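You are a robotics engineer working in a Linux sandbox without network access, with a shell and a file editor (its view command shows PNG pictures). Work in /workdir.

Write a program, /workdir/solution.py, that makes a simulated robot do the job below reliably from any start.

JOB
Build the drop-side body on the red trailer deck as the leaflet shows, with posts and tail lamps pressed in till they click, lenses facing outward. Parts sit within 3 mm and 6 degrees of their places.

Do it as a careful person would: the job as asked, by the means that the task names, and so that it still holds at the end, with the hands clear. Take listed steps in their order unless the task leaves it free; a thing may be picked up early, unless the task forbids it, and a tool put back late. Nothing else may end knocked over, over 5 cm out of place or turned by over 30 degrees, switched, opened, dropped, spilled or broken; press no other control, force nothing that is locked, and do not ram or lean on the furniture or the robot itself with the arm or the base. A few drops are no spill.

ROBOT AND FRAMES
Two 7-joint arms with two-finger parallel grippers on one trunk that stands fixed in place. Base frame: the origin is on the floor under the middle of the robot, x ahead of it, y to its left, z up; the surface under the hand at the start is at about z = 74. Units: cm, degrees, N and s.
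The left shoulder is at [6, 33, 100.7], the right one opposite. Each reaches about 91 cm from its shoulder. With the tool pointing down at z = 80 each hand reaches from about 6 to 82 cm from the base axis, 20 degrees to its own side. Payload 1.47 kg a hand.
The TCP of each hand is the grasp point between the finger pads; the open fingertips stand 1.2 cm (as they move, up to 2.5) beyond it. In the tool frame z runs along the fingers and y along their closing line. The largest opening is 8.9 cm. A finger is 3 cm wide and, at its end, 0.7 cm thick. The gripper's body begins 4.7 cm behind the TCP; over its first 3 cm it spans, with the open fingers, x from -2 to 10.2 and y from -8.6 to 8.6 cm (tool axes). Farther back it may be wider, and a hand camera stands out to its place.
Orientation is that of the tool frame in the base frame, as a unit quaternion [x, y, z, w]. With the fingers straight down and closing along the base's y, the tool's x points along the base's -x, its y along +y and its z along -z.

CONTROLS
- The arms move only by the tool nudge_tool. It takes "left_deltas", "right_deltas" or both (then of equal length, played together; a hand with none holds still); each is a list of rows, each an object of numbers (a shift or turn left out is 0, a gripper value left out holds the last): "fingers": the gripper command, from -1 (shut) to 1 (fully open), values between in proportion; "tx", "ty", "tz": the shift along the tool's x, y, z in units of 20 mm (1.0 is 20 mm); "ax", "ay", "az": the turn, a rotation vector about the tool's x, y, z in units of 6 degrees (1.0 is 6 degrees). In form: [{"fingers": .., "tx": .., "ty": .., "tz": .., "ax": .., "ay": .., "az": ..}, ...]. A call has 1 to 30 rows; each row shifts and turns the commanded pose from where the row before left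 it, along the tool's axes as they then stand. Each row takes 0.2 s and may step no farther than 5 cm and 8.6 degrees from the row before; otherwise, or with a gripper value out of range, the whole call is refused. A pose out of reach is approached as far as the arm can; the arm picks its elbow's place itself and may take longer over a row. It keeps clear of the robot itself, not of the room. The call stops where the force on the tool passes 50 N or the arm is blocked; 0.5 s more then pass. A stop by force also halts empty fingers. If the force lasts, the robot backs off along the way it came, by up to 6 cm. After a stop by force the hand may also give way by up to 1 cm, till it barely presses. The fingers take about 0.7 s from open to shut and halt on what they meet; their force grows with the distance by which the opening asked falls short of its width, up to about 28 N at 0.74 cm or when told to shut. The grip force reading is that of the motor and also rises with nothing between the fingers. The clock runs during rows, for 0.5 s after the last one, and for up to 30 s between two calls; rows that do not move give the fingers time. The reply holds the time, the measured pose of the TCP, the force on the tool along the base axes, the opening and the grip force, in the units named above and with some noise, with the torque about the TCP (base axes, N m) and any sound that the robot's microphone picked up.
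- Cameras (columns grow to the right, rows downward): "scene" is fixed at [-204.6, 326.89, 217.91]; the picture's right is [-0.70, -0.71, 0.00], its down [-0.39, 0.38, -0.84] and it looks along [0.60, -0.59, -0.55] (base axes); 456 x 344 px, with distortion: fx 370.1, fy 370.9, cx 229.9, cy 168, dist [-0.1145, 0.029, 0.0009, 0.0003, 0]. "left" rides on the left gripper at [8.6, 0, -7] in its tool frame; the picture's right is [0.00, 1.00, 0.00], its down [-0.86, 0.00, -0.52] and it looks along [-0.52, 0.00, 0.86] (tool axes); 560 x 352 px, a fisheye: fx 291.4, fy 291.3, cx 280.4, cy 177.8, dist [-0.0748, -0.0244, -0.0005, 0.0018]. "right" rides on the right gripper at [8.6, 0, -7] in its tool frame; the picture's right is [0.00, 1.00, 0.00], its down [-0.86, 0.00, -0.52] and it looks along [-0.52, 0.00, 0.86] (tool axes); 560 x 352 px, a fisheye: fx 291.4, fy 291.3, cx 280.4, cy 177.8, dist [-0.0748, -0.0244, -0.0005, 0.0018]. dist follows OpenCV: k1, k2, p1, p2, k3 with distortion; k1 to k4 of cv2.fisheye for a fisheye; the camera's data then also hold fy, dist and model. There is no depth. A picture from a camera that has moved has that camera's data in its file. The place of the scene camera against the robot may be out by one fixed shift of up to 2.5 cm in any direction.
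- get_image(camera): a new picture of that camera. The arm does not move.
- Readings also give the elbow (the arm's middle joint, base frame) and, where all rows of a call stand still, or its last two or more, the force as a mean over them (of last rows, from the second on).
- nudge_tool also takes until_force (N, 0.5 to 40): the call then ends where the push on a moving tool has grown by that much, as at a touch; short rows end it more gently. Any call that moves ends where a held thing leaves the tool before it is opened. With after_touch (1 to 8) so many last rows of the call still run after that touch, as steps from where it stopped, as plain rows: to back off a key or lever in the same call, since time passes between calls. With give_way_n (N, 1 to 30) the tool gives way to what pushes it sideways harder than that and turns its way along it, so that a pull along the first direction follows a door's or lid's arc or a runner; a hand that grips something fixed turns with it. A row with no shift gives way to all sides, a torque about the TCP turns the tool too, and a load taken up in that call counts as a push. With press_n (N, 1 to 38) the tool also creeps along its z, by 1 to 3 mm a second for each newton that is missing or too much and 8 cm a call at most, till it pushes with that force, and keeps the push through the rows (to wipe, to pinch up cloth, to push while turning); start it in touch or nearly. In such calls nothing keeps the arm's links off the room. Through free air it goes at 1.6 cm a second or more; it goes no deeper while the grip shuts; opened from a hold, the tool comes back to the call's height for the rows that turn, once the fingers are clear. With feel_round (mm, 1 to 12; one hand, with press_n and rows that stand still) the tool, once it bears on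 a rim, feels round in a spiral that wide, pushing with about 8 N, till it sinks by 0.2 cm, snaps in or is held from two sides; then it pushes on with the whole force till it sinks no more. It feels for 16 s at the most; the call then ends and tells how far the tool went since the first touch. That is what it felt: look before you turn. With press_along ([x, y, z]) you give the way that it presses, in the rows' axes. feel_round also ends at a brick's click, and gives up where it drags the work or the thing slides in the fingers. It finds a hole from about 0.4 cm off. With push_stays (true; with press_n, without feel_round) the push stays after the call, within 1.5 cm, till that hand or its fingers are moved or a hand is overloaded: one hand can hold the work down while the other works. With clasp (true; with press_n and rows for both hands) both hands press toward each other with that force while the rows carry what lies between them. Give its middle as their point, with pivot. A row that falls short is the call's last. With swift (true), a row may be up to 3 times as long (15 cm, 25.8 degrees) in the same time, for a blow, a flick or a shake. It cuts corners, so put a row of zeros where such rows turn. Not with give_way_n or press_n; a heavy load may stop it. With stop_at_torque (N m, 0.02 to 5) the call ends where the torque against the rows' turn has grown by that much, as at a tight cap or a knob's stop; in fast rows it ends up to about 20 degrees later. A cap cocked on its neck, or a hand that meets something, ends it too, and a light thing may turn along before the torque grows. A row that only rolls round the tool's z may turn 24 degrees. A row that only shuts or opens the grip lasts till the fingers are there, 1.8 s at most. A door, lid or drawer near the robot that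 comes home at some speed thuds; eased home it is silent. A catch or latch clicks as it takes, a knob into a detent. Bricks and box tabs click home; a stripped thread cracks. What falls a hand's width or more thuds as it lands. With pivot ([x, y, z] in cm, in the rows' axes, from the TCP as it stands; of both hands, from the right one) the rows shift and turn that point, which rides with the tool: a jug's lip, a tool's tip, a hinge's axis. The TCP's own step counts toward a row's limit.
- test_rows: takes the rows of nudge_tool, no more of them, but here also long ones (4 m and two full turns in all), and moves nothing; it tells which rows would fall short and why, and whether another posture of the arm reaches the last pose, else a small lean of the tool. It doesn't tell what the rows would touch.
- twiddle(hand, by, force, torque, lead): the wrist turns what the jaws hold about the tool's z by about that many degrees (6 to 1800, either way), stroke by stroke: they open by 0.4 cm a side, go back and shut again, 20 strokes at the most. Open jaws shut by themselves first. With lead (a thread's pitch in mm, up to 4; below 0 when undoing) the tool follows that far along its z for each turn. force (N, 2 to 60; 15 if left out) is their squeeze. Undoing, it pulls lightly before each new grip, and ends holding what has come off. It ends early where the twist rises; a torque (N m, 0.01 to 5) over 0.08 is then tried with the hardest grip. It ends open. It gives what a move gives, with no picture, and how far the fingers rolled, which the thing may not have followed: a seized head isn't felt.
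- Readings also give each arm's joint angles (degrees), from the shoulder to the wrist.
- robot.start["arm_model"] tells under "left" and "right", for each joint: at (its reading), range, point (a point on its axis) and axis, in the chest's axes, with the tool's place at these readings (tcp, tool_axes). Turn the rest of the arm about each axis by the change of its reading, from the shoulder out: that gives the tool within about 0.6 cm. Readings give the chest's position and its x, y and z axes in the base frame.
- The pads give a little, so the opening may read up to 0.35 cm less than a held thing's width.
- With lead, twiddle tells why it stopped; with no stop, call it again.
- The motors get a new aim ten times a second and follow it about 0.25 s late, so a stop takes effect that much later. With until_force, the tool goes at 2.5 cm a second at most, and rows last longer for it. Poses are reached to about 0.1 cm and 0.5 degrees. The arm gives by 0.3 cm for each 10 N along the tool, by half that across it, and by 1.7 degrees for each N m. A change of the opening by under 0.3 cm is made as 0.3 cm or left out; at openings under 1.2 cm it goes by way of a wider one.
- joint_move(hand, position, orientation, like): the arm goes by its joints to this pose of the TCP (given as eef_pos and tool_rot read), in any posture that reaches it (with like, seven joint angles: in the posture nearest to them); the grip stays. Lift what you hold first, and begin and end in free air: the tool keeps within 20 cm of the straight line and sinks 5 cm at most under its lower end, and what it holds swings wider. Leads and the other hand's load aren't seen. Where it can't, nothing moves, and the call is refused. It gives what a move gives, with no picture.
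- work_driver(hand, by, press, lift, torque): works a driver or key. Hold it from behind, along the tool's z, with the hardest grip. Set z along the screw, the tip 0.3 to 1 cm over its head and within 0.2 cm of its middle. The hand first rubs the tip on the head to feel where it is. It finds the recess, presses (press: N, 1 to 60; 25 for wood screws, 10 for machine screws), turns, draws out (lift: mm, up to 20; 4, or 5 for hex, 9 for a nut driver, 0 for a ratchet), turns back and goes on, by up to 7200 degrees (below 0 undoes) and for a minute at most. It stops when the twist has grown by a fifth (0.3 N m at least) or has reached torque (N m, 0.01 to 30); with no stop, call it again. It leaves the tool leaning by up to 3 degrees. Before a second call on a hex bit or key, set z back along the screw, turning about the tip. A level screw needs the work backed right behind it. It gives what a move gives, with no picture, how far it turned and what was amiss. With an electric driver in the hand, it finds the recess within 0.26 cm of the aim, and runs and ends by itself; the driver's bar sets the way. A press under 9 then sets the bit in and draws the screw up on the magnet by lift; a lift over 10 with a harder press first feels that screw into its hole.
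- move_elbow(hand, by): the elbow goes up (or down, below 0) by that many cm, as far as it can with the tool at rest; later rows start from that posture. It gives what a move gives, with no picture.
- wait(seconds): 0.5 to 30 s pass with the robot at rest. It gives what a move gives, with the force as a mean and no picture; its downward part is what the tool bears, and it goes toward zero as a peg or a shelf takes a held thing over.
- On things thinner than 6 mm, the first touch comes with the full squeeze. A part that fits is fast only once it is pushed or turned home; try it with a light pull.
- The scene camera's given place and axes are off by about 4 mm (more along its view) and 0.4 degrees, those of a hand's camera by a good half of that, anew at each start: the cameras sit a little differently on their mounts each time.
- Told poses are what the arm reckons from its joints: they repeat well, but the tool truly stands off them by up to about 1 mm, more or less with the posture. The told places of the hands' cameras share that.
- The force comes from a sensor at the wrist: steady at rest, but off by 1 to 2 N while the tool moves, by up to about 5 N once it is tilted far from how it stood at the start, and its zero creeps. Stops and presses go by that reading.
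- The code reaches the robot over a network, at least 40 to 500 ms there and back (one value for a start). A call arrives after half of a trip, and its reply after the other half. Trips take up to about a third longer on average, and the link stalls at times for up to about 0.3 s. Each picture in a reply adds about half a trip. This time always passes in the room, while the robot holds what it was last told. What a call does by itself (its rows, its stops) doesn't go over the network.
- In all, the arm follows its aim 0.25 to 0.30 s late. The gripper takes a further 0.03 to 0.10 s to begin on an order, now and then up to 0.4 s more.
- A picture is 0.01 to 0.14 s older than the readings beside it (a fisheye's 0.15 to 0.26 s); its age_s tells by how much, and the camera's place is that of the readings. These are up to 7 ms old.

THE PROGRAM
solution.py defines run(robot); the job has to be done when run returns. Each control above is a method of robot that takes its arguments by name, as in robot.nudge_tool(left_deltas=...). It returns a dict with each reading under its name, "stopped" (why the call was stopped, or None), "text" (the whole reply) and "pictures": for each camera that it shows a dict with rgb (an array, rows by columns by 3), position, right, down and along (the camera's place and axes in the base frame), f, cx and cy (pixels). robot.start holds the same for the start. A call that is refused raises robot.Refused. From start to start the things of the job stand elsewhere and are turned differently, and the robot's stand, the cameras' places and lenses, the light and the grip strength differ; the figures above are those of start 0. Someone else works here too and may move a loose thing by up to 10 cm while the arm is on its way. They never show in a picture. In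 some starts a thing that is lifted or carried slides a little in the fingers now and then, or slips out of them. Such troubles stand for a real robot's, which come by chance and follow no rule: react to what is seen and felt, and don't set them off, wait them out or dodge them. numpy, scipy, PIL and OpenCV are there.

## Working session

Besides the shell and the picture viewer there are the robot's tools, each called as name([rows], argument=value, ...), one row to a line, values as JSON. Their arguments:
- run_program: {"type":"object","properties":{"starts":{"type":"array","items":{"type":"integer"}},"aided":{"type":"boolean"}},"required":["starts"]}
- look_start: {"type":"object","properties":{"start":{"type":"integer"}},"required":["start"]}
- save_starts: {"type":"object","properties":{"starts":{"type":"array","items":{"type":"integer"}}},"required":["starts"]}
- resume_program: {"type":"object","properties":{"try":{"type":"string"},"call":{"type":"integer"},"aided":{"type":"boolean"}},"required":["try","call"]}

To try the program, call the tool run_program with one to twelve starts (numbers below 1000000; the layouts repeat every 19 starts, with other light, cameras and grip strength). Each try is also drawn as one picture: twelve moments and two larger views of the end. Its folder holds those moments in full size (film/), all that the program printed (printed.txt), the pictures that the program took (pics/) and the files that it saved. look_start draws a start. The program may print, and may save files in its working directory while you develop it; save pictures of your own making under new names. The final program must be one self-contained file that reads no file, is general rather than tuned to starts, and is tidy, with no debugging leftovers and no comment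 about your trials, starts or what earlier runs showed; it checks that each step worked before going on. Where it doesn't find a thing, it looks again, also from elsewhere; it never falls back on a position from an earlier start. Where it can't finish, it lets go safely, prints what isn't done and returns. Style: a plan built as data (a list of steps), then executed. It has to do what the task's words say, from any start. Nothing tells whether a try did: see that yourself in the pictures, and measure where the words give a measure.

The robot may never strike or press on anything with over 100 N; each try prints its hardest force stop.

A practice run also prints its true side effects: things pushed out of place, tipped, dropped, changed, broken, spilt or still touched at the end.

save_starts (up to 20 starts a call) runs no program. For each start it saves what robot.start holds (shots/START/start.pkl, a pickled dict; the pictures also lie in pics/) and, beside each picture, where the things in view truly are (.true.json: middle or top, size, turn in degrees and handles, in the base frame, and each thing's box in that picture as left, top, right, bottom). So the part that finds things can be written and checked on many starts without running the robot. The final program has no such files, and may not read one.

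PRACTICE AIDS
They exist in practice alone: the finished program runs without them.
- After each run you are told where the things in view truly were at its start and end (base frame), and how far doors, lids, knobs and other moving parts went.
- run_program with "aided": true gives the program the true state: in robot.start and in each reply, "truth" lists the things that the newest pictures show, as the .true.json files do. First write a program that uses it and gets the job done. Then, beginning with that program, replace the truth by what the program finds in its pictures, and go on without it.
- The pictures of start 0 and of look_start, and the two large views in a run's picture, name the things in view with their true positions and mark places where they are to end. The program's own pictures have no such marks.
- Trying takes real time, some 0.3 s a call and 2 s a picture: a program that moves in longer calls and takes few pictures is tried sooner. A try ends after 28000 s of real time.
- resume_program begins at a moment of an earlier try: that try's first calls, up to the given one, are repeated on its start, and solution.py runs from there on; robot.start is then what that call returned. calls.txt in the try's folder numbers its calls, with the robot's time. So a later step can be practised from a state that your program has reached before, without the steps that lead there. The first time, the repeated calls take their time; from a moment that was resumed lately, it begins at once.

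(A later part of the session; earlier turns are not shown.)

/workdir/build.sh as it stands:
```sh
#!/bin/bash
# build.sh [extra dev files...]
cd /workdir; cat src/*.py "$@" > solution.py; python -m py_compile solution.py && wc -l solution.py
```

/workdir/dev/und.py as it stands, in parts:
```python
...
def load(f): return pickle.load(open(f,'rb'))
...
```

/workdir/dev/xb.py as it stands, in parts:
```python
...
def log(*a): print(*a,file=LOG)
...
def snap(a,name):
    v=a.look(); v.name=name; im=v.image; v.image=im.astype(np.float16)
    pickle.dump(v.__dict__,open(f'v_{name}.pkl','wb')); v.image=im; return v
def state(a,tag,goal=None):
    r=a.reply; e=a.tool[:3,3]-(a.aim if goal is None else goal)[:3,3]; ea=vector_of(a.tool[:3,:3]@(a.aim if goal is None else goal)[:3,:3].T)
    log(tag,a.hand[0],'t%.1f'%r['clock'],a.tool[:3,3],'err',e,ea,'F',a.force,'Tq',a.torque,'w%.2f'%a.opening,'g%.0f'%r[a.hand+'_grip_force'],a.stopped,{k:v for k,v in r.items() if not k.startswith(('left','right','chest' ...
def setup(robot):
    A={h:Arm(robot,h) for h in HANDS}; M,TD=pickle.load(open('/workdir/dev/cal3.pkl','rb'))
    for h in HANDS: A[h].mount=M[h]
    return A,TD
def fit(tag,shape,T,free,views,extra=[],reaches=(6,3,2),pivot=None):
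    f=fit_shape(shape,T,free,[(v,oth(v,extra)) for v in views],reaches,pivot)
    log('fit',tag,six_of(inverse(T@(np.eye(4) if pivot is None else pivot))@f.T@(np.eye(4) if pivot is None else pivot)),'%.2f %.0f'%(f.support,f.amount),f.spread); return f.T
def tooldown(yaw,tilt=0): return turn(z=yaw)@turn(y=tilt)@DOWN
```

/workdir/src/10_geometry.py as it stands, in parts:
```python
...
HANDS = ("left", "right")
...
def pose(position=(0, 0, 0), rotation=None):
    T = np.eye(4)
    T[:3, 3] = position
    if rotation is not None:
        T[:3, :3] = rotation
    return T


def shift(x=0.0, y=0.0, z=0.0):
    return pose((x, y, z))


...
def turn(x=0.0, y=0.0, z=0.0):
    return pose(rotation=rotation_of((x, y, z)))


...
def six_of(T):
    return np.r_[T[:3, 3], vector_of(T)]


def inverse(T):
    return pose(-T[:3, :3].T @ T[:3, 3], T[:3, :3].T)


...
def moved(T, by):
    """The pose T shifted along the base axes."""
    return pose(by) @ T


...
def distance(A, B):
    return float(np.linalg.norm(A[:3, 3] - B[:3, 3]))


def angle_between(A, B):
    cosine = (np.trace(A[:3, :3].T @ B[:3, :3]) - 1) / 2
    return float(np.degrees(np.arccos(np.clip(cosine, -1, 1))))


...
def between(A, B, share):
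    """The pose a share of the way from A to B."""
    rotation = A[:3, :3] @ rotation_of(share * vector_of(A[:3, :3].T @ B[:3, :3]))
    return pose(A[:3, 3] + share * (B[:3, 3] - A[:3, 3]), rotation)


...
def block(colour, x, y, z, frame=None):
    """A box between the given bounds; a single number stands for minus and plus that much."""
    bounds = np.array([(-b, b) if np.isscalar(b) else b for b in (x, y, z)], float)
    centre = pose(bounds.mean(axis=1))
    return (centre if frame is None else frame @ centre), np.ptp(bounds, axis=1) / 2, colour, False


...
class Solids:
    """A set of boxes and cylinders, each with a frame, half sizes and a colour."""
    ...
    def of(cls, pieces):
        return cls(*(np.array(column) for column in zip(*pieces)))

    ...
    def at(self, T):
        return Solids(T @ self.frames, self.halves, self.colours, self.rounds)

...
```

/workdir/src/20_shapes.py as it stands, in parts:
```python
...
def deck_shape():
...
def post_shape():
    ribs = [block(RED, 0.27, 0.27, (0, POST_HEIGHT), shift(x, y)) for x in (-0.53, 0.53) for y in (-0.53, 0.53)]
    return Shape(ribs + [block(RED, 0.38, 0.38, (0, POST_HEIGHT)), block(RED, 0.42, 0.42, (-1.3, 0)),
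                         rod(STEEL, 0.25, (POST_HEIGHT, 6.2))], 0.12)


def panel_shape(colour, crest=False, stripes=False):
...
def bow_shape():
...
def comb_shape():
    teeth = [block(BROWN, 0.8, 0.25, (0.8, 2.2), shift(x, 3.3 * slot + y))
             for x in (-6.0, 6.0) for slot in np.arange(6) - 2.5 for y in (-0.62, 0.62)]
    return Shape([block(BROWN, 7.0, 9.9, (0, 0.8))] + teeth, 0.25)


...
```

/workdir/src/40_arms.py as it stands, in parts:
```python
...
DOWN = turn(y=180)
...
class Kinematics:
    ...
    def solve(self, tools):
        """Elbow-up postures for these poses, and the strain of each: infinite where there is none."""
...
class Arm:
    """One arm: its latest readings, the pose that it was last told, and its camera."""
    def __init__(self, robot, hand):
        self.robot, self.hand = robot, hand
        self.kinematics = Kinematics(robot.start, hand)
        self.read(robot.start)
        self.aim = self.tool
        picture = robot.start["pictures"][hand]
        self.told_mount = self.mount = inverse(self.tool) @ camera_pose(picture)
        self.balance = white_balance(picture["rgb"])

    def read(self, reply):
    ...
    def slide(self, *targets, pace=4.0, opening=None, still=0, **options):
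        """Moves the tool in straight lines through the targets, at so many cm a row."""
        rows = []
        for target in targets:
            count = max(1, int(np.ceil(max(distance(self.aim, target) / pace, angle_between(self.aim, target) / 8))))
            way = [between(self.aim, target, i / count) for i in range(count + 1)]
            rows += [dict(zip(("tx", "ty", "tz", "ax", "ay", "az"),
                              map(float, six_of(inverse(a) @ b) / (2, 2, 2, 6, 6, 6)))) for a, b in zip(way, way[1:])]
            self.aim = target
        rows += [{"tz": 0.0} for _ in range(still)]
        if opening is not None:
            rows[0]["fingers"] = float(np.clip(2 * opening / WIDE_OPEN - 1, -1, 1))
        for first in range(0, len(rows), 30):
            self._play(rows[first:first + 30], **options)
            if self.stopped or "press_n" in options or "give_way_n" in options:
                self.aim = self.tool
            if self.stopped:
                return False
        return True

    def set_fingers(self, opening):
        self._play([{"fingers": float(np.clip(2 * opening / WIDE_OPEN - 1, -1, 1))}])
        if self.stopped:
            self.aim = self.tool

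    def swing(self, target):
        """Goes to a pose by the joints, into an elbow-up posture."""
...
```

```bash
cd /workdir; cat runs/009_start3/log.txt | cut -c1-420
```

```text
True
swing r t6.8 [ 69.96 -42.95  93.13] err [ 0.01  0.05 -0.07] [ 0.1   0.06 -0.33] F [ 0.1  0.1 -0.3] Tq [-0.01  0.02  0.  ] w8.88 g0 None {}
hover r t8.5 [ 70.03 -43.01  89.45] err [ 0.08 -0.01  0.25] [ 0.06 -0.1   0.34] F [ 0.  -0.1 -0.2] Tq [0.02 0.   0.  ] w8.88 g0 None {}
fit post [-0.01  0.02 -0.    0.05  0.12 -0.21] 0.80 52 [0.05 0.03 0.03 0.37 0.43 1.36]
pre r t10.7 [ 69.98 -43.04  85.31] err [ 0.02 -0.03  0.11] [0.02 0.16 0.54] F [ 0.3  0.3 -0.1] Tq [-0.05  0.03  0.  ] w3.16 g0 None {}
at r t13.0 [ 70.   -43.01  81.31] err [ 0.04 -0.    0.11] [0.02 0.16 0.54] F [0.2 0.  0.2] Tq [0.01 0.02 0.  ] w3.16 g0 None {}
closed r t14.1 [ 69.99 -43.01  81.28] err [ 0.03 -0.    0.08] [0.02 0.16 0.54] F [0.2 0.2 0.1] Tq [-0.02  0.03  0.  ] w1.60 g28 None {}
fit post at grip [-0.03  0.05 -0.    0.07  0.19  0.27] 0.66 72 [0.03 0.03 0.03 0.29 0.37 1.49]
lift r t15.7 [ 69.97 -43.01  84.3 ] err [ 0.01 -0.    0.1 ] [0.02 0.16 0.54] F [ 0.   0.1 -0.3] Tq [0.   0.01 0.  ] w1.60 g28 None {}
fit held [-0.1   0.03 -0.08 -0.07  0.14  0.22] 0.68 61 [0.07 0.03 0.09 0.37 0.84 1.46]
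H [-0.   -0.01  0.09  0.22 -0.25  0.28] [-0.1  -0.05  0.16  0.15 -0.39  0.05]
swing r t19.7 [ 52.23 -20.59  97.86] err [ 0.03 -0.02 -0.03] [ 0.01  0.18 -0.04] F [ 0.2  0.3 -0.3] Tq [-0.04  0.03  0.  ] w1.60 g28 None {}
above r t21.1 [ 52.27 -20.58  87.42] err [ 0.07 -0.01  0.03] [-0.08 -0.06 -0.04] F [ 0.   0.  -0.3] Tq [0. 0. 0.] w1.60 g28 None {}
fit held [-0.11  0.02 -0.09 -0.39 -0.1   0.44] 0.74 59 [0.07 0.03 0.09 0.33 0.74 1.2 ]
fit deck [ 0.02 -0.07  0.03  0.01  0.04 -0.04] 0.96 462 [0.01 0.01 0.03 0.1  0.09 0.05]
try (0.1, 0, 0) r t25.4 [ 52.25 -20.53  84.93] err [0.12 0.07 1.02] [-0.11 -0.04  0.01] F [-0.1  0.  -0.1] Tq [ 0.01 -0.01  0.  ] w1.60 g28 stopped in row 10 (right hand): the force on the tool changed by as much as was asked; the commanded pose now lies on the row's line, as far along as the tool got {}
try (0, -0.1, 0) r t30.7 [ 52.19 -20.56  84.42] err [0.06 0.04 0.51] [-0.11 -0.04  0.01] F [ 0.1 -0.2 -0.1] Tq [0.04 0.01 0.  ] w1.60 g28 None {}
try (0.2, 0, 0) r t35.2 [ 52.07 -20.38  85.07] err [-0.06  0.22  1.16] [-0.12 -0.21  0.01] F [-0.2 -0.7  0.5] Tq [-0.02 -0.01  0.  ] w1.60 g28 stopped in row 9 (right hand): the force on the tool changed by as much as was asked; the commanded pose now lies on the row's line, as far along as the tool got {}
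try (0, -0.2, 0) r t39.8 [ 52.3  -20.58  84.99] err [0.17 0.02 1.08] [0.29 0.03 0.01] F [-0.4  0.  -0.1] Tq [-0.02  0.04 -0.01] w1.60 g28 stopped in row 10 (right hand): the force on the tool changed by as much as was asked; the commanded pose now lies on the row's line, as far along as the tool got {}
try (0.3, 0, 0) r t44.1 [ 52.15 -20.29  85.17] err [0.02 0.31 1.26] [-0.12 -0.21  0.01] F [-0.2  0.   0.3] Tq [0. 0. 0.] w1.60 g28 stopped in row 8 (right hand): the force on the tool changed by as much as was asked; the commanded pose now lies on the row's line, as far along as the tool got {}
try (0, -0.3, 0) r t48.3 [ 52.43 -20.66  85.14] err [ 0.3  -0.06  1.23] [-0.11 -0.04  0.01] F [-0.5  0.1 -0.2] Tq [-0.04  0.    0.01] w1.60 g28 stopped in row 8 (right hand): the force on the tool changed by as much as was asked; the commanded pose now lies on the row's line, as far along as the tool got {}
try (0.45, 0, 0) r t52.6 [ 52.2  -20.1   85.19] err [0.07 0.5  1.28] [0.06 0.44 0.01] F [ 0.4  0.  -0.1] Tq [0.   0.04 0.  ] w1.60 g28 stopped in row 9 (right hand): the force on the tool changed by as much as was asked; the commanded pose now lies on the row's line, as far along as the tool got {}
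try (0, -0.45, 0) r t57.0 [ 52.54 -20.66  85.18] err [ 0.41 -0.06  1.27] [-0.04 -0.29  0.01] F [0.2 0.1 0.5] Tq [-0.02  0.05  0.  ] w1.60 g28 stopped in row 8 (right hand): the force on the tool changed by as much as was asked; the commanded pose now lies on the row's line, as far along as the tool got {}
pre r t58.8 [ 52.08 -20.6   85.94] err [-0.05 -0.    2.03] [0.46 0.03 0.01] F [ 0.2  0.1 -0.1] Tq [-0.01  0.03  0.01] w1.60 g27 None {}
touch r t61.9 [ 52.18 -20.6   84.43] err [ 0.05 -0.    0.52] [0.05 0.12 0.01] F [ 1.9  0.1 -0.8] Tq [ 0.03 -0.05 -0.01] w1.60 g28 stopped in row 12 (right hand): the force on the tool changed by as much as was asked; the commanded pose now lies on the row's line, as far along as the tool got {}
clock: 61.9
left_eef_pos: [40.99, 21.55, 107.58]
left_tool_rot: [0.001, 1.0, -0.002, 0.0]
left_wrist_force: [-0.1, 0.2, -0.4]
left_wrist_torque: [-0.01, -0.01, -0.01]
left_width: 8.88
left_grip_force: 0.0
left_joint angles: [70.9, -30.5, -40.1, 119.6, -19.0, 84.8, -143.5]
left_elbow: [5.5, 44.9, 128.01]
right_eef_pos: [52.18, -20.6, 84.43]
right_tool_rot: [-0.695, 0.719, 0.001, -0.003]
right_wrist_force: [1.9, 0.1, -0.8]
right_wrist_torque: [0.03, -0.05, -0.01]
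right_width: 1.6
right_grip_force: 28.0
right_joint angles: [15.3, 11.5, -0.2, 124.4, 0.0, 44.4, 107.1]
right_elbow: [16.61, -30.1, 128.4]
right joints allow a turn about the tool's z of: [70.0, -290.0]
chest position: [0.0, -0.02, 100.71]
chest axes: [[1.0, 0.0, 0.0], [0.0, 1.0, 0.0], [0.0, 0.0, 1.0]]
stopped in row 12 (right hand): the force on the tool changed by as much as was asked; the commanded pose now lies on the row's line, as far along as the tool got
push r t63.5 [ 52.15 -20.6   84.41] err [ 0.02 -0.    0.5 ] [ 0.05 -0.21  0.01] F [3.  0.1 0.1] Tq [-0.01 -0.14 -0.01] w1.60 g28 None {}
push r t64.8 [ 52.17 -20.57  84.25] err [0.04 0.03 0.34] [ 0.05 -0.21  0.01] F [3.1 0.3 0.7] Tq [-0.03 -0.18 -0.01] w1.60 g28 None {}
push r t66.1 [ 52.19 -20.56  84.04] err [0.06 0.04 0.13] [-0.03 -0.13  0.01] F [ 2.6 -0.4  0.6] Tq [-0.05 -0.15  0.  ] w1.60 g28 None {}
push r t67.5 [ 52.19 -20.59  84.  ] err [0.06 0.01 0.09] [ 0.13 -0.13  0.01] F [2.6 0.5 1. ] Tq [ 0.08 -0.13  0.  ] w1.60 g27 None {}
push r t68.8 [ 52.2  -20.6   83.99] err [ 0.07 -0.    0.08] [0.13 0.03 0.01] F [0.8 0.3 5.4] Tq [ 0.04 -0.03  0.  ] w1.60 g28 None {}
push r t70.1 [ 52.19 -20.58  83.99] err [0.06 0.02 0.08] [-0.03 -0.13  0.01] F [ 0.9 -0.9  7.1] Tq [0.01 0.01 0.01] w1.60 g28 None {}
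push r t71.4 [ 52.22 -20.57  83.98] err [0.09 0.03 0.07] [ 0.05 -0.05  0.01] F [-0.7 -1.2 10.9] Tq [-0.03  0.08  0.01] w1.60 g28 None {}
push r t72.7 [ 52.25 -20.56  83.98] err [0.12 0.04 0.07] [0.13 0.03 0.01] F [-2.1 -0.3 13. ] Tq [-0.05  0.13  0.01] w1.60 g28 None {}
push r t74.0 [ 52.25 -20.54  83.97] err [0.12 0.06 0.06] [0.05 0.12 0.01] F [-2.5 -1.5 14.9] Tq [-0.09  0.2  -0.01] w1.60 g28 None {}
push r t75.3 [ 52.2  -20.57  83.87] err [ 0.07  0.03 -0.04] [ 0.13 -0.13 -0.15] F [-4.2 -2.1 17.2] Tq [-0.03  0.11 -0.01] w1.60 g28 None {'heard': 'snap'}
clock: 75.3
left_eef_pos: [40.95, 21.56, 107.6]
left_tool_rot: [0.001, 1.0, -0.002, 0.0]
left_wrist_force: [0.1, 0.1, -0.2]
left_mean force: [0.08, 0.03, -0.27]
left_wrist_torque: [0.0, 0.01, -0.01]
left_width: 8.88
left_grip_force: 0.0
left_joint angles: [70.9, -30.5, -40.1, 119.6, -19.0, 84.8, -143.5]
left_elbow: [5.5, 44.9, 128.01]
right_eef_pos: [52.2, -20.57, 83.87]
right_tool_rot: [-0.694, 0.72, 0.0, -0.001]
right_wrist_force: [-4.2, -2.1, 17.2]
right_mean force: [-3.98, -2.08, 17.11]
right_wrist_torque: [-0.03, 0.11, -0.01]
right_width: 1.6
right_grip_force: 27.6
right_joint angles: [15.3, 12.1, -0.3, 124.7, 0.0, 43.3, 107.1]
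right_elbow: [16.92, -29.99, 128.21]
right joints allow a turn about the tool's z of: [70.0, -320.0]
chest position: [-0.04, -0.01, 100.71]
chest axes: [[1.0, 0.0, 0.0004], [0.0, 1.0, -0.0001], [-0.0004, 0.0001, 1.0]]
heard: snap
ease r t76.7 [ 51.93 -20.67  83.86] err [-0.2  -0.07 -0.05] [ 0.13 -0.13 -0.32] F [ 3.1 -0.4 -7.8] Tq [ 0.05 -0.18 -0.15] w1.60 g28 None {}
fit deck [ 0.15 -0.32  0.02  0.06  0.17 -0.63] 0.92 523 [0.01 0.02 0.04 0.11 0.06 0.06]
fit seated [-0.    0.02  0.03 -0.35 -0.03  0.17] 0.80 34 [0.08 0.05 0.16 0.56 1.05 1.67]
True
swing r t85.8 [ 72.3  -38.68  93.2 ] err [0.03 0.12 0.  ] [-0.04 -0.16  0.02] F [ 0.  -0.1 -0.4] Tq [0.02 0.   0.  ] w8.88 g0 None {}
hover r t87.7 [ 72.24 -38.92  89.22] err [-0.03 -0.12  0.02] [-0.    0.   -0.07] F [ 0.1  0.2 -0.1] Tq [-0.02  0.03  0.  ] w8.88 g0 None {}
fit post [-0.    0.01 -0.    0.06  0.1  -0.45] 0.76 53 [0.05 0.03 0.03 0.39 0.45 1.38]
pre r t89.1 [ 72.24 -38.88  85.3 ] err [-0.03 -0.08  0.1 ] [-0.12  0.2  -0.04] F [-0.2  0.2  0. ] Tq [-0.02 -0.03  0.  ] w3.16 g0 None {}
at r t91.4 [ 72.22 -38.92  81.2 ] err [-0.05 -0.12  0.  ] [-0.12  0.2  -0.04] F [0.2 0.  0.3] Tq [0.   0.04 0.01] w3.16 g0 None {}
closed r t92.7 [ 72.21 -38.91  81.17] err [-0.06 -0.11 -0.03] [-0.12  0.2  -0.04] F [0.2 0.1 0.1] Tq [-0.01  0.05  0.  ] w1.60 g28 None {}
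fit post at grip [-0.05 -0.02 -0.   -0.1   0.08 -0.17] 0.64 68 [0.03 0.03 0.03 0.27 0.38 1.55]
lift r t94.4 [ 72.17 -38.89  84.23] err [-0.1  -0.09  0.03] [-0.08  0.35 -0.04] F [ 0.1  0.  -0.4] Tq [0.01 0.02 0.01] w1.60 g28 None {}
fit held [-0.06  0.04 -0.1  -0.13  0.17  0.18] 0.69 60 [0.06 0.03 0.08 0.33 0.82 1.37]
H [-0.17  0.01 -0.03  0.02 -0.28  0.13] [-0.21 -0.05  0.08 -0.11 -0.45 -0.06]
swing r t98.4 [52.84 -4.76 97.76] err [ 0.01 -0.01 -0.02] [-0.21  0.14 -0.21] F [-0.1  0.1 -0.2] Tq [0. 0. 0.] w1.60 g28 None {}
above r t100.4 [52.93 -4.73 87.43] err [0.1  0.02 0.15] [ 0.27 -0.35  0.11] F [ 0.1 -0.2 -0.3] Tq [0.03 0.02 0.  ] w1.60 g28 None {}
fit held [-0.06  0.03 -0.12 -0.46 -0.14  0.85] 0.68 58 [0.08 0.03 0.1  0.37 0.8  1.33]
fit deck [ 0.14 -0.17  0.08  0.13  0.08 -0.61] 0.96 387 [0.02 0.01 0.03 0.1  0.06 0.06]
pre r t102.5 [52.67 -4.81 85.8 ] err [0.03 0.08 1.95] [ 0.2  -0.06  0.24] F [ 0.  -0.1 -0.3] Tq [0.03 0.   0.01] w1.60 g28 None {}
touch r t106.2 [52.66 -4.79 83.92] err [0.02 0.1  0.07] [ 0.2  -0.06  0.24] F [0.  0.4 0. ] Tq [-0.06  0.    0.  ] w1.60 g28 stopped in row 15 (right hand): the force on the tool changed by as much as was asked; the commanded pose now lies on the row's line, as far along as the tool got {}
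clock: 106.2
left_eef_pos: [40.99, 21.55, 107.58]
left_tool_rot: [0.001, 1.0, -0.002, 0.0]
left_wrist_force: [0.2, -0.1, -0.4]
left_wrist_torque: [0.04, 0.03, -0.01]
left_width: 8.88
left_grip_force: 0.1
left_joint angles: [70.8, -30.4, -40.1, 119.6, -19.0, 84.8, -143.5]
left_elbow: [5.5, 44.9, 128.01]
right_eef_pos: [52.66, -4.79, 83.92]
right_tool_rot: [-0.692, 0.722, -0.001, 0.001]
right_wrist_force: [0.0, 0.4, 0.0]
right_wrist_torque: [-0.06, 0.0, 0.0]
right_width: 1.6
right_grip_force: 27.8
right_joint angles: [31.1, 22.8, 0.1, 109.1, -0.3, 47.9, 123.8]
right_elbow: [19.8, -24.6, 125.7]
right joints allow a turn about the tool's z of: [60.0, -330.0]
chest position: [0.0, -0.02, 100.71]
chest axes: [[1.0, 0.0, 0.0], [0.0, 1.0, 0.0], [0.0, 0.0, 1.0]]
stopped in row 15 (right hand): the force on the tool changed by as much as was asked; the commanded pose now lies on the row's line, as far along as the tool got
feel r t117.4 [52.63 -4.93 83.77] err [-0.01 -0.04 -0.08] [ 2.78 -0.44  0.72] F [ 2.4  2.7 -1.7] Tq [-0.2   0.17 -0.04] w1.60 g29 stopped in row 4 (right hand): it sank and bears again, or is held from two sides; the commanded pose is now the measured one {'the right tool went since the first touch': [-0.04, -0.15, -0.14], 'heard': 'snap'}
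clock: 117.4
left_eef_pos: [40.99, 21.56, 107.58]
left_tool_rot: [0.001, 1.0, -0.002, 0.0]
left_wrist_force: [0.0, 0.1, -0.2]
left_mean force: [0.14, -0.02, -0.38]
left_wrist_torque: [-0.01, 0.01, 0.0]
left_width: 8.88
left_grip_force: 0.0
left_joint angles: [70.8, -30.4, -40.1, 119.6, -19.0, 84.8, -143.5]
left_elbow: [5.5, 44.9, 128.01]
right_eef_pos: [52.63, -4.93, 83.77]
right_tool_rot: [-0.695, 0.719, 0.013, 0.019]
right_wrist_force: [2.4, 2.7, -1.7]
right_mean force: [-1.74, -0.58, 7.54]
right_wrist_torque: [-0.2, 0.17, -0.04]
right_width: 1.6
right_grip_force: 28.7
right_joint angles: [29.7, 21.8, 0.8, 111.3, 2.3, 45.1, 120.8]
right_elbow: [19.7, -25.09, 125.91]
right joints allow a turn about the tool's z of: [60.0, -330.0]
the right tool went since the first touch: [-0.04, -0.15, -0.14]
chest position: [0.01, -0.01, 100.71]
chest axes: [[1.0, 0.0, -0.0001], [0.0, 1.0, -0.0001], [0.0001, 0.0001, 1.0]]
heard: snap
stopped in row 4 (right hand): it sank and bears again, or is held from two sides; the commanded pose is now the measured one
ease r t118.6 [52.63 -4.93 83.77] err [-0.01 -0.04 -0.08] [ 2.78 -0.44  0.56] F [ 1.8  2.5 -0.8] Tq [-0.19  0.19 -0.1 ] w1.60 g28 None {}
fit deck [ 0.09 -0.17  0.06  0.08  0.09 -0.6 ] 0.96 430 [0.05 0.01 0.03 0.12 0.08 0.05]
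fit seated [ 0.    0.01 -0.07 -0.22  0.09  0.25] 0.82 40 [0.09 0.05 0.16 0.53 1.21 1.57]
True
swing r t131.1 [ 74.57 -34.56  93.19] err [-0.03  0.04 -0.01] [ 0.06  0.22 -0.18] F [ 0.2  0.2 -0.5] Tq [-0.02  0.04  0.  ] w8.88 g0 None {}
hover r t132.1 [ 74.61 -34.64  89.11] err [ 0.01 -0.04 -0.09] [-0.33  0.09  0.29] F [-0.1  0.1 -0.9] Tq [0. 0. 0.] w8.88 g0 None {}
fit post [ 0.07  0.17 -0.    0.1   0.01 -0.22] 0.80 50 [0.03 0.05 0.03 0.45 0.34 1.31]
pre r t134.1 [ 74.71 -34.77  85.2 ] err [ 0.   -0.03  0.  ] [-0.13 -0.1   0.4 ] F [ 0.1 -0.1 -0.3] Tq [ 0.03  0.02 -0.01] w3.16 g0 None {}
at r t136.4 [ 74.76 -34.8   81.23] err [ 0.05 -0.06  0.03] [-0.13 -0.1   0.4 ] F [ 0.1  0.1 -0.2] Tq [0.   0.01 0.  ] w3.16 g0 None {}
closed r t137.5 [ 74.76 -34.8   81.2 ] err [ 0.05 -0.06  0.  ] [-0.13 -0.1   0.4 ] F [ 0.   0.3 -0.4] Tq [-0.04  0.01  0.  ] w1.60 g28 None {}
fit post at grip [ 0.1  -0.05 -0.01  0.24  0.06  0.86] 0.61 68 [0.03 0.03 0.03 0.35 0.27 1.59]
lift r t139.1 [ 74.73 -34.77  84.14] err [ 0.02 -0.03 -0.06] [-0.13 -0.1   0.4 ] F [ 0.1  0.  -0.8] Tq [0.   0.03 0.  ] w1.60 g28 None {}
fit held [-0.01  0.06 -0.07 -0.15 -0.1  -0.15] 0.67 65 [0.03 0.07 0.09 0.75 0.31 1.37]
H [ 0.15 -0.07  0.01 -0.12 -0.09 -0.46] [ 0.09 -0.05  0.08 -0.03  0.07 -0.3 ]
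swing r t144.2 [ 36.3  -20.15  97.87] err [ 0.   -0.03  0.06] [-0.09  0.04 -0.12] F [ 0.   0.5 -0.7] Tq [-0.06  0.01  0.01] w1.60 g28 None {}
above r t145.6 [ 36.33 -20.06  87.35] err [0.03 0.06 0.04] [-0.09  0.04  0.05] F [-0.1  0.1 -0.6] Tq [ 0.   -0.01  0.01] w1.60 g28 None {}
fit held [-0.02  0.01 -0.08 -0.51  0.08 -0.06] 0.72 66 [0.03 0.07 0.07 0.68 0.31 1.24]
fit deck [ 0.33  0.2   0.02 -0.11 -0.06 -0.62] 0.91 422 [0.01 0.02 0.04 0.1  0.12 0.08]
pre r t147.1 [ 36.01 -20.29  85.8 ] err [0.04 0.02 1.98] [ 0.04 -0.1   0.02] F [-0.2  0.1 -0.3] Tq [-0.01 -0.02  0.01] w1.60 g27 None {}
touch r t149.5 [ 36.   -20.28  84.94] err [0.03 0.03 1.12] [ 0.12 -0.02  0.02] F [ 0.   0.1 -0.5] Tq [-0.02  0.    0.  ] w1.60 g28 stopped in row 9 (right hand): the force on the tool changed by as much as was asked; the commanded pose now lies on the row's line, as far along as the tool got {}
clock: 149.5
left_eef_pos: [40.98, 21.55, 107.58]
left_tool_rot: [0.001, 1.0, -0.002, 0.0]
left_wrist_force: [0.1, -0.2, -0.1]
left_wrist_torque: [0.03, 0.03, 0.0]
left_width: 8.88
left_grip_force: 0.1
left_joint angles: [70.8, -30.4, -40.1, 119.6, -19.0, 84.8, -143.5]
left_elbow: [5.4, 44.9, 128.0]
right_eef_pos: [36.0, -20.28, 84.94]
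right_tool_rot: [0.727, 0.687, 0.001, -0.003]
right_wrist_force: [0.0, 0.1, -0.5]
right_wrist_torque: [-0.02, 0.0, 0.0]
right_width: 1.6
right_grip_force: 27.6
right_joint angles: [22.7, -16.7, 0.1, 155.5, 0.5, 41.2, -64.4]
right_elbow: [2.89, -34.3, 130.31]
right joints allow a turn about the tool's z of: [280.0, -120.0]
chest position: [0.0, -0.02, 100.71]
chest axes: [[1.0, 0.0, 0.0], [0.0, 1.0, 0.0], [0.0, 0.0, 1.0]]
stopped in row 9 (right hand): the force on the tool changed by as much as was asked; the commanded pose now lies on the row's line, as far along as the tool got
until r t152.4 [ 36.08 -20.24  84.93] err [0.11 0.07 1.11] [ 0.12 -0.02  0.02] F [-1.1 -0.2  0.5] Tq [-0.01  0.04  0.01] w1.60 g28 stopped in row 9 (right hand): the force on the tool changed by as much as was asked; the commanded pose now lies on the row's line, as far along as the tool got {}
clock: 152.4
left_eef_pos: [40.98, 21.55, 107.58]
left_tool_rot: [0.001, 1.0, -0.002, 0.0]
left_wrist_force: [0.2, -0.3, -0.2]
left_wrist_torque: [0.04, 0.04, -0.01]
left_width: 8.88
left_grip_force: 0.1
left_joint angles: [70.8, -30.4, -40.1, 119.6, -19.0, 84.8, -143.5]
left_elbow: [5.51, 44.9, 127.99]
right_eef_pos: [36.08, -20.24, 84.93]
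right_tool_rot: [0.727, 0.687, 0.001, -0.003]
right_wrist_force: [-1.1, -0.2, 0.5]
right_wrist_torque: [-0.01, 0.04, 0.01]
right_width: 1.6
right_grip_force: 27.9
right_joint angles: [22.7, -16.5, 0.1, 155.3, 0.6, 41.3, -64.4]
right_elbow: [3.01, -34.3, 130.29]
right joints allow a turn about the tool's z of: [280.0, -120.0]
chest position: [-0.01, -0.02, 100.71]
chest axes: [[1.0, 0.0, 0.0001], [0.0, 1.0, 0.0], [-0.0001, 0.0, 1.0]]
stopped in row 9 (right hand): the force on the tool changed by as much as was asked; the commanded pose now lies on the row's line, as far along as the tool got
ease r t154.4 [ 35.94 -20.21  84.83] err [-0.03  0.1   1.01] [ 0.04 -0.1   0.02] F [ 0.7  0.  -0.6] Tq [-0.01 -0.02  0.  ] w1.60 g27 None {}
fit deck [ 0.32  0.19 -0.   -0.08 -0.03 -0.58] 0.94 345 [0.01 0.02 0.04 0.12 0.13 0.1 ]
fit seated [ 0.01 -0.   -0.03 -0.01  0.19 -0.1 ] 0.78 39 [0.05 0.08 0.16 1.11 0.61 1.51]
```

```bash
cd /workdir; tail -3 runs/009_start3/calls.txt | cut -c1-200
python - <<'EOF'
p='/workdir/src/40_arms.py'; s=open(p).read()
s=s.replace('''        rows = []
        for target in targets:
            count''','''        rows, passed = [], [self.aim]
        for target in targets:
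            count''')
s=s.replace('''            self.aim = target
        rows +=''','''            self.aim = target
            passed += way[1:]
        rows +=''')
s=s.replace('''            if self.stopped or "press_n" in options or "give_way_n" in options:
                self.aim = self.tool
            if self.stopped:
                return False
        return True
''','''            if self.stopped and "row's line" in self.stopped and targets:
                line = [between(a, b, share) for a, b in zip(passed, passed[1:]) for share in np.linspace(0, 1, 21)]
                self.aim = min(line, key=lambda T: distance(T, self.tool))
            elif self.stopped or "press_n" in options or "give_way_n" in options:
                self.aim = self.tool
            if self.stopped:
                return False
        return True
''')
s=s.replace('''        self.aim = self.tool
        return not self.stopped and distance(self.tool, target) < 1.0''','''        arrived = not self.stopped and distance(self.tool, target) < 1.0
        self.aim = target if arrived else self.tool
        return arrived''')
open(p,'w').write(s)
p='/workdir/dev/xb.py'; s=open(p).read()
s=s.replace("""    A={h:Arm(robot,h) for h in HANDS}; M,TD""","""    now=robot.start; st=pickle.load(open('/workdir/shots/3/start.pkl','rb'))
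    class Rb:
        start=st
        def __getattr__(s,k): return getattr(robot,k)
    A={h:Arm(Rb(),h) for h in HANDS}
    for a in A.values(): a.read(now); a.aim=a.tool
    M,TD""")
s=s.replace("a.stopped,{","(a.stopped or '')[11:].replace('the force on the tool changed by as much as was asked; the commanded pose now lies on the row\\'s line, as far along as the tool got','UF').replace('the commanded pose','cp'),{")
s=s.replace("'truth'))})","'truth'))} or '')")
open(p,'w').write(s)
EOF
cat > dev/x2.py <<'EOF'

def best_goal(a,TD,Ss,H):
    return min(Ss,key=lambda S:a.kinematics.solve(TD@S@inverse(H))[1][0]+angle_between(TD@S@inverse(H),a.tool)*0.01)
def grab(a,name,shape,T,G,ex,op,h=8):
    a.set_fingers(8.9)
    log(a.swing(moved(T@G,(0,0,h+4))))
    a.slide(moved(T@G,(0,0,h)),pace=2); state(a,'hover')
    v=snap(a,'hov'+name); T=fit(name,shape,T,(.4,.4,.03,.5,.5,3),[v],ex)
    a.slide(moved(T@G,(0,0,4)),opening=op)
    a.slide(T@G,pace=1.0,until_force=8); state(a,'at')
    a.set_fingers(0); state(a,'closed')
    H0=inverse(a.tool)@T
    v=snap(a,'grip'+name); T2=fit(name+' at grip',shape,T,(.2,.2,.1,.5,.5,3),[v],ex)
    H=inverse(a.tool)@T2
    a.slide(moved(a.aim,(0,0,3)),pace=1); state(a,'lift')
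    a.slide(moved(a.aim,(0,0,9)))
    v=snap(a,'held'+name); H2=inverse(v.tool)@fit('held',shape,v.tool@H,(.15,.15,.1,1,1,1),[v],ex)
    log('H',six_of(H0@G),six_of(H@G),six_of(H2@G)); return H2
def above(a,name,shape,TD,S,H,h,ex,D):
    tgt=TD@S@inverse(H)
    log(a.swing(moved(tgt,(0,0,h+10)))); a.slide(moved(tgt,(0,0,h)),pace=2.5); state(a,'above')
    v=snap(a,'above'+name)
    fit('held',shape,v.tool@H,(.2,.2,.2,2,2,2),[v],[D.solids.at(TD)]+ex)
    return fit('deck',D,TD,(.3,.3,.15,.15,.15,.5),[v],[shape.solids.at(v.tool@H)]+ex,pivot=S)
def run(robot):
    A,TD=setup(robot); R=A['right']; L=A['left']; P=post_shape(); D=deck_shape()
    TD=TD@shift(-16,8)@shift(.32,.19)@turn(z=-.6)@shift(16,-8)
    B=shift(74.7,-34.75,76)@turn(z=-119)
    posts=[B@shift(i*4.8,j*4.8) for i in range(3) for j in range(2)]
    blk=Solids.of([block(BROWN,7.2,4.5,(-2,0))]).at(B@shift(4.8,2.4))
    # press the third post home with shut fingers
    T=TD@shift(-16,8); g=pose(T[:3,3]+(0,0,5.2),R.tool[:3,:3])
    R.slide(moved(g,(0,0,4)),opening=3.2); R.slide(g,pace=1,until_force=8); R.set_fingers(0); state(R,'regrip')
    R.slide(moved(R.aim,(0,0,-2.5)),pace=.15,until_force=27); state(R,'press',g)
    R.set_fingers(3.2); state(R,'open',g); R.slide(moved(R.aim,(0,0,14)))
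    ex=[blk]+[P.solids.at(posts[j]) for j in(1,3)]
    H=grab(R,'p5',P,posts[5],turn(z=180)@shift(0,0,5.2)@DOWN,ex,3.2)
    S=best_goal(R,TD,[shift(0,8)@turn(z=y) for y in(0,90,180,270)],H)
    on=[P.solids.at(TD@shift(*h)) for h in((-16,-8),(0,-8),(-16,8))]
    TL=above(R,'p5',P,TD,S,H,3.5,on,D); tgt=TL@S@inverse(H)
    for d,kw in (((.2,0,0),dict(press_n=6,give_way_n=1,still=10)),((0,.2,0),dict(press_n=10,give_way_n=1,still=10)),((-.15,-.15,0),dict(give_way_n=1)),((0,-.2,0),dict(press_n=12,still=10)),((-.35,0.1,0),dict(press_n=8,feel_round=4,still=4))):
        t=moved(tgt,d)
        R.slide(moved(t,(0,0,2.0))); state(R,'pre',tgt); R.slide(moved(t,(0,0,0.5)),pace=0.15,until_force=3); state(R,'try %s'%(d,),tgt)
        if 'press_n' in kw: R.slide(**kw)
        else: R.slide(moved(R.aim,(0,0,-.8)),pace=.08,**kw)
        state(R,str(kw),tgt)
        R.slide(moved(R.aim,(0,0,2)),pace=.7)
    R.slide(moved(tgt,(0,0,2.0))); R.slide(moved(tgt,(0,0,-2)),pace=.15,until_force=27); state(R,'until',tgt)
    R.set_fingers(3.2); state(R,'open',tgt); R.slide(moved(R.aim,(0,0,14)))
    on.append(P.solids.at(TD@shift(0,8)))
    # panel, left arm
    R.swing(shift(34,-38,108)@tooldown(90))
    PA=panel_shape(GREY); pans=[shift(59.8+3.3*i,20.6-.08*i,74.8)@turn(z=-91) for i in range(6)]
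    ex=[PA.solids.at(t) for t in pans[1:]]+[comb_shape().solids.at(shift(68.05,20.4,74)@turn(z=-91))]
    H=grab(L,'pan0',PA,pans[0],shift(0,0,5.2)@DOWN,ex,2.2)
    S=best_goal(L,TD,[shift(-8,8)@turn(z=y) for y in(0,180)],H)
    TL=above(L,'pan0',PA,TD,S,H,7,on,D); tgt=TL@S@inverse(H)
    for d in ((0,0,0),(.15,0,0),(-.15,0,0),(0,.15,0),(0,-.15,0),(.3,0,0),(0,.3,0),(0,-.3,0)):
        t=moved(tgt,TL[:3,:3]@d)
        L.slide(moved(t,(0,0,6.0))); L.slide(moved(t,(0,0,3.5)),pace=0.25,until_force=3); state(L,'try %s'%(d,),tgt)
        L.slide(moved(L.aim,(0,0,6-(L.aim[2,3]-tgt[2,3]))),pace=1)
    L.slide(moved(tgt,(0,0,6.0))); L.slide(moved(tgt,(0,0,-1)),pace=.4,until_force=6); state(L,'until',tgt)
    snap(L,'inpan0')
    if L.tool[2,3]-tgt[2,3]<1: L.set_fingers(2.2); L.slide(moved(L.aim,(0,0,8)));L.set_fingers(8.9); snap(L,'donepan0')
    L.slide(moved(L.aim,(0,0,10))); L.swing(shift(34,38,108)@tooldown(-90))
    # bow
    BW=bow_shape(); bows=[shift(x,y,75)@turn(z=-68.2) for x,y in((48.58,-45.25),(52.29,-43.8),(55.98,-42.36))]
    ex=[BW.solids.at(t) for t in bows[1:]]+[Solids.of([block(BROWN,9.5,6.2,(-1,0))]).at(bows[1])]
    H=grab(R,'bow0',BW,bows[0],shift(0,0,8.3)@DOWN,ex,2.8)
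    S=best_goal(R,TD,[shift(-16,0,5.3)@turn(z=y) for y in(90,270)],H)
    TL=above(R,'bow0',BW,TD,S,H,2.5,on,D); tgt=TL@S@inverse(H)
    for d in ((0,0,0),(.15,0,0),(-.15,0,0),(0,.15,0),(0,-.15,0),(.3,0,0),(0,.3,0),(0,-.3,0)):
        t=moved(tgt,TL[:3,:3]@d)
        R.slide(moved(t,(0,0,1.6))); R.slide(moved(t,(0,0,-.5)),pace=0.2,until_force=3); state(R,'try %s'%(d,),tgt)
        R.slide(moved(R.aim,(0,0,1.6-(R.aim[2,3]-tgt[2,3]))),pace=1)
    R.slide(moved(tgt,(0,0,1.6))); R.slide(moved(tgt,(0,0,-1)),pace=.2,until_force=6); state(R,'until',tgt)
    snap(R,'inbow0')
    if R.tool[2,3]-tgt[2,3]<.5: R.set_fingers(2.8); R.slide(moved(R.aim,(0,0,6)));R.set_fingers(8.9); snap(R,'donebow0')
EOF
./build.sh dev/xb.py dev/x2.py
```

```text
106 158.1 s nudge_tool
107 158.3 s get_image
108 159.6 s nudge_tool
800 solution.py
```

resume_program(try="009_start3", call=108)

```text
start 3: the program ran to its end; ended at 368 s after 137 calls; force stops 0; side effects: none; picture: runs/010_start3/film.png
truly, at the start (base frame, cm): trailer deck middle [44.8, -4.8, 76.3], turned 88.0 degrees; side panel middle [59.8, 20.6, 77.1], turned -91.0 degrees; side panel middle [63.1, 20.5, 77.1], turned -91.0 degrees; side panel middle [66.4, 20.4, 77.1], turned -91.0 degrees; side panel middle [69.7, 20.4, 77.1], turned -91.0 degrees; striped tailgate middle [73.0, 20.3, 77.1], turned -91.0 degrees; headboard middle [76.3, 20.2, 78.2], turned -91.0 degrees; roof bow middle [48.6, -45.3, 79.0], turned -69.0 degrees; roof bow middle [52.3, -43.8, 79.0], turned -69.0 degrees; roof bow middle [56.0, -42.3, 79.0], turned -69.0 degrees; ridge pole middle [74.5, -10.6, 77.4], turned -94.0 degrees; model toolbox middle [53.8, 32.2, 75.5], turned -103.0 degrees; model fire extinguisher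 middle [67.1, 37.3, 76.1], turned -157.0 degrees; body post middle [74.6, -34.6, 78.5], turned -119.0 degrees; body post middle [78.8, -37.0, 78.5], turned -119.0 degrees; body post middle [72.2, -38.9, 78.5], turned -119.0 degrees
truly, at the end (base frame, cm): trailer deck middle [44.7, -4.9, 76.3], turned 87.0 degrees; side panel middle [36.3, -11.9, 80.9], turned -93.0 degrees; side panel middle [63.1, 20.5, 77.1], turned -91.0 degrees; side panel middle [66.4, 20.4, 77.1], turned -91.0 degrees; side panel middle [69.7, 20.4, 77.1], turned -91.0 degrees; striped tailgate middle [73.0, 20.3, 77.1], turned -91.0 degrees; roof bow middle [43.9, -20.3, 87.8], turned 177.0 degrees; roof bow middle [52.3, -43.8, 79.0], turned -69.0 degrees; roof bow middle [56.0, -42.3, 79.0], turned -69.0 degrees; ridge pole middle [74.5, -10.6, 77.4], turned -94.0 degrees; model toolbox middle [53.8, 32.2, 75.5], turned -103.0 degrees; body post middle [35.9, -20.0, 81.1], turned 177.0 degrees; body post middle [78.8, -37.0, 78.5], turned -119.0 degrees; body post middle [52.7, -4.8, 81.1], turned -92.0 degrees; body post middle [76.5, -41.2, 78.5], turned -119.0 degrees; body post middle [51.9, -20.7, 81.1], turned -93.0 degrees
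```

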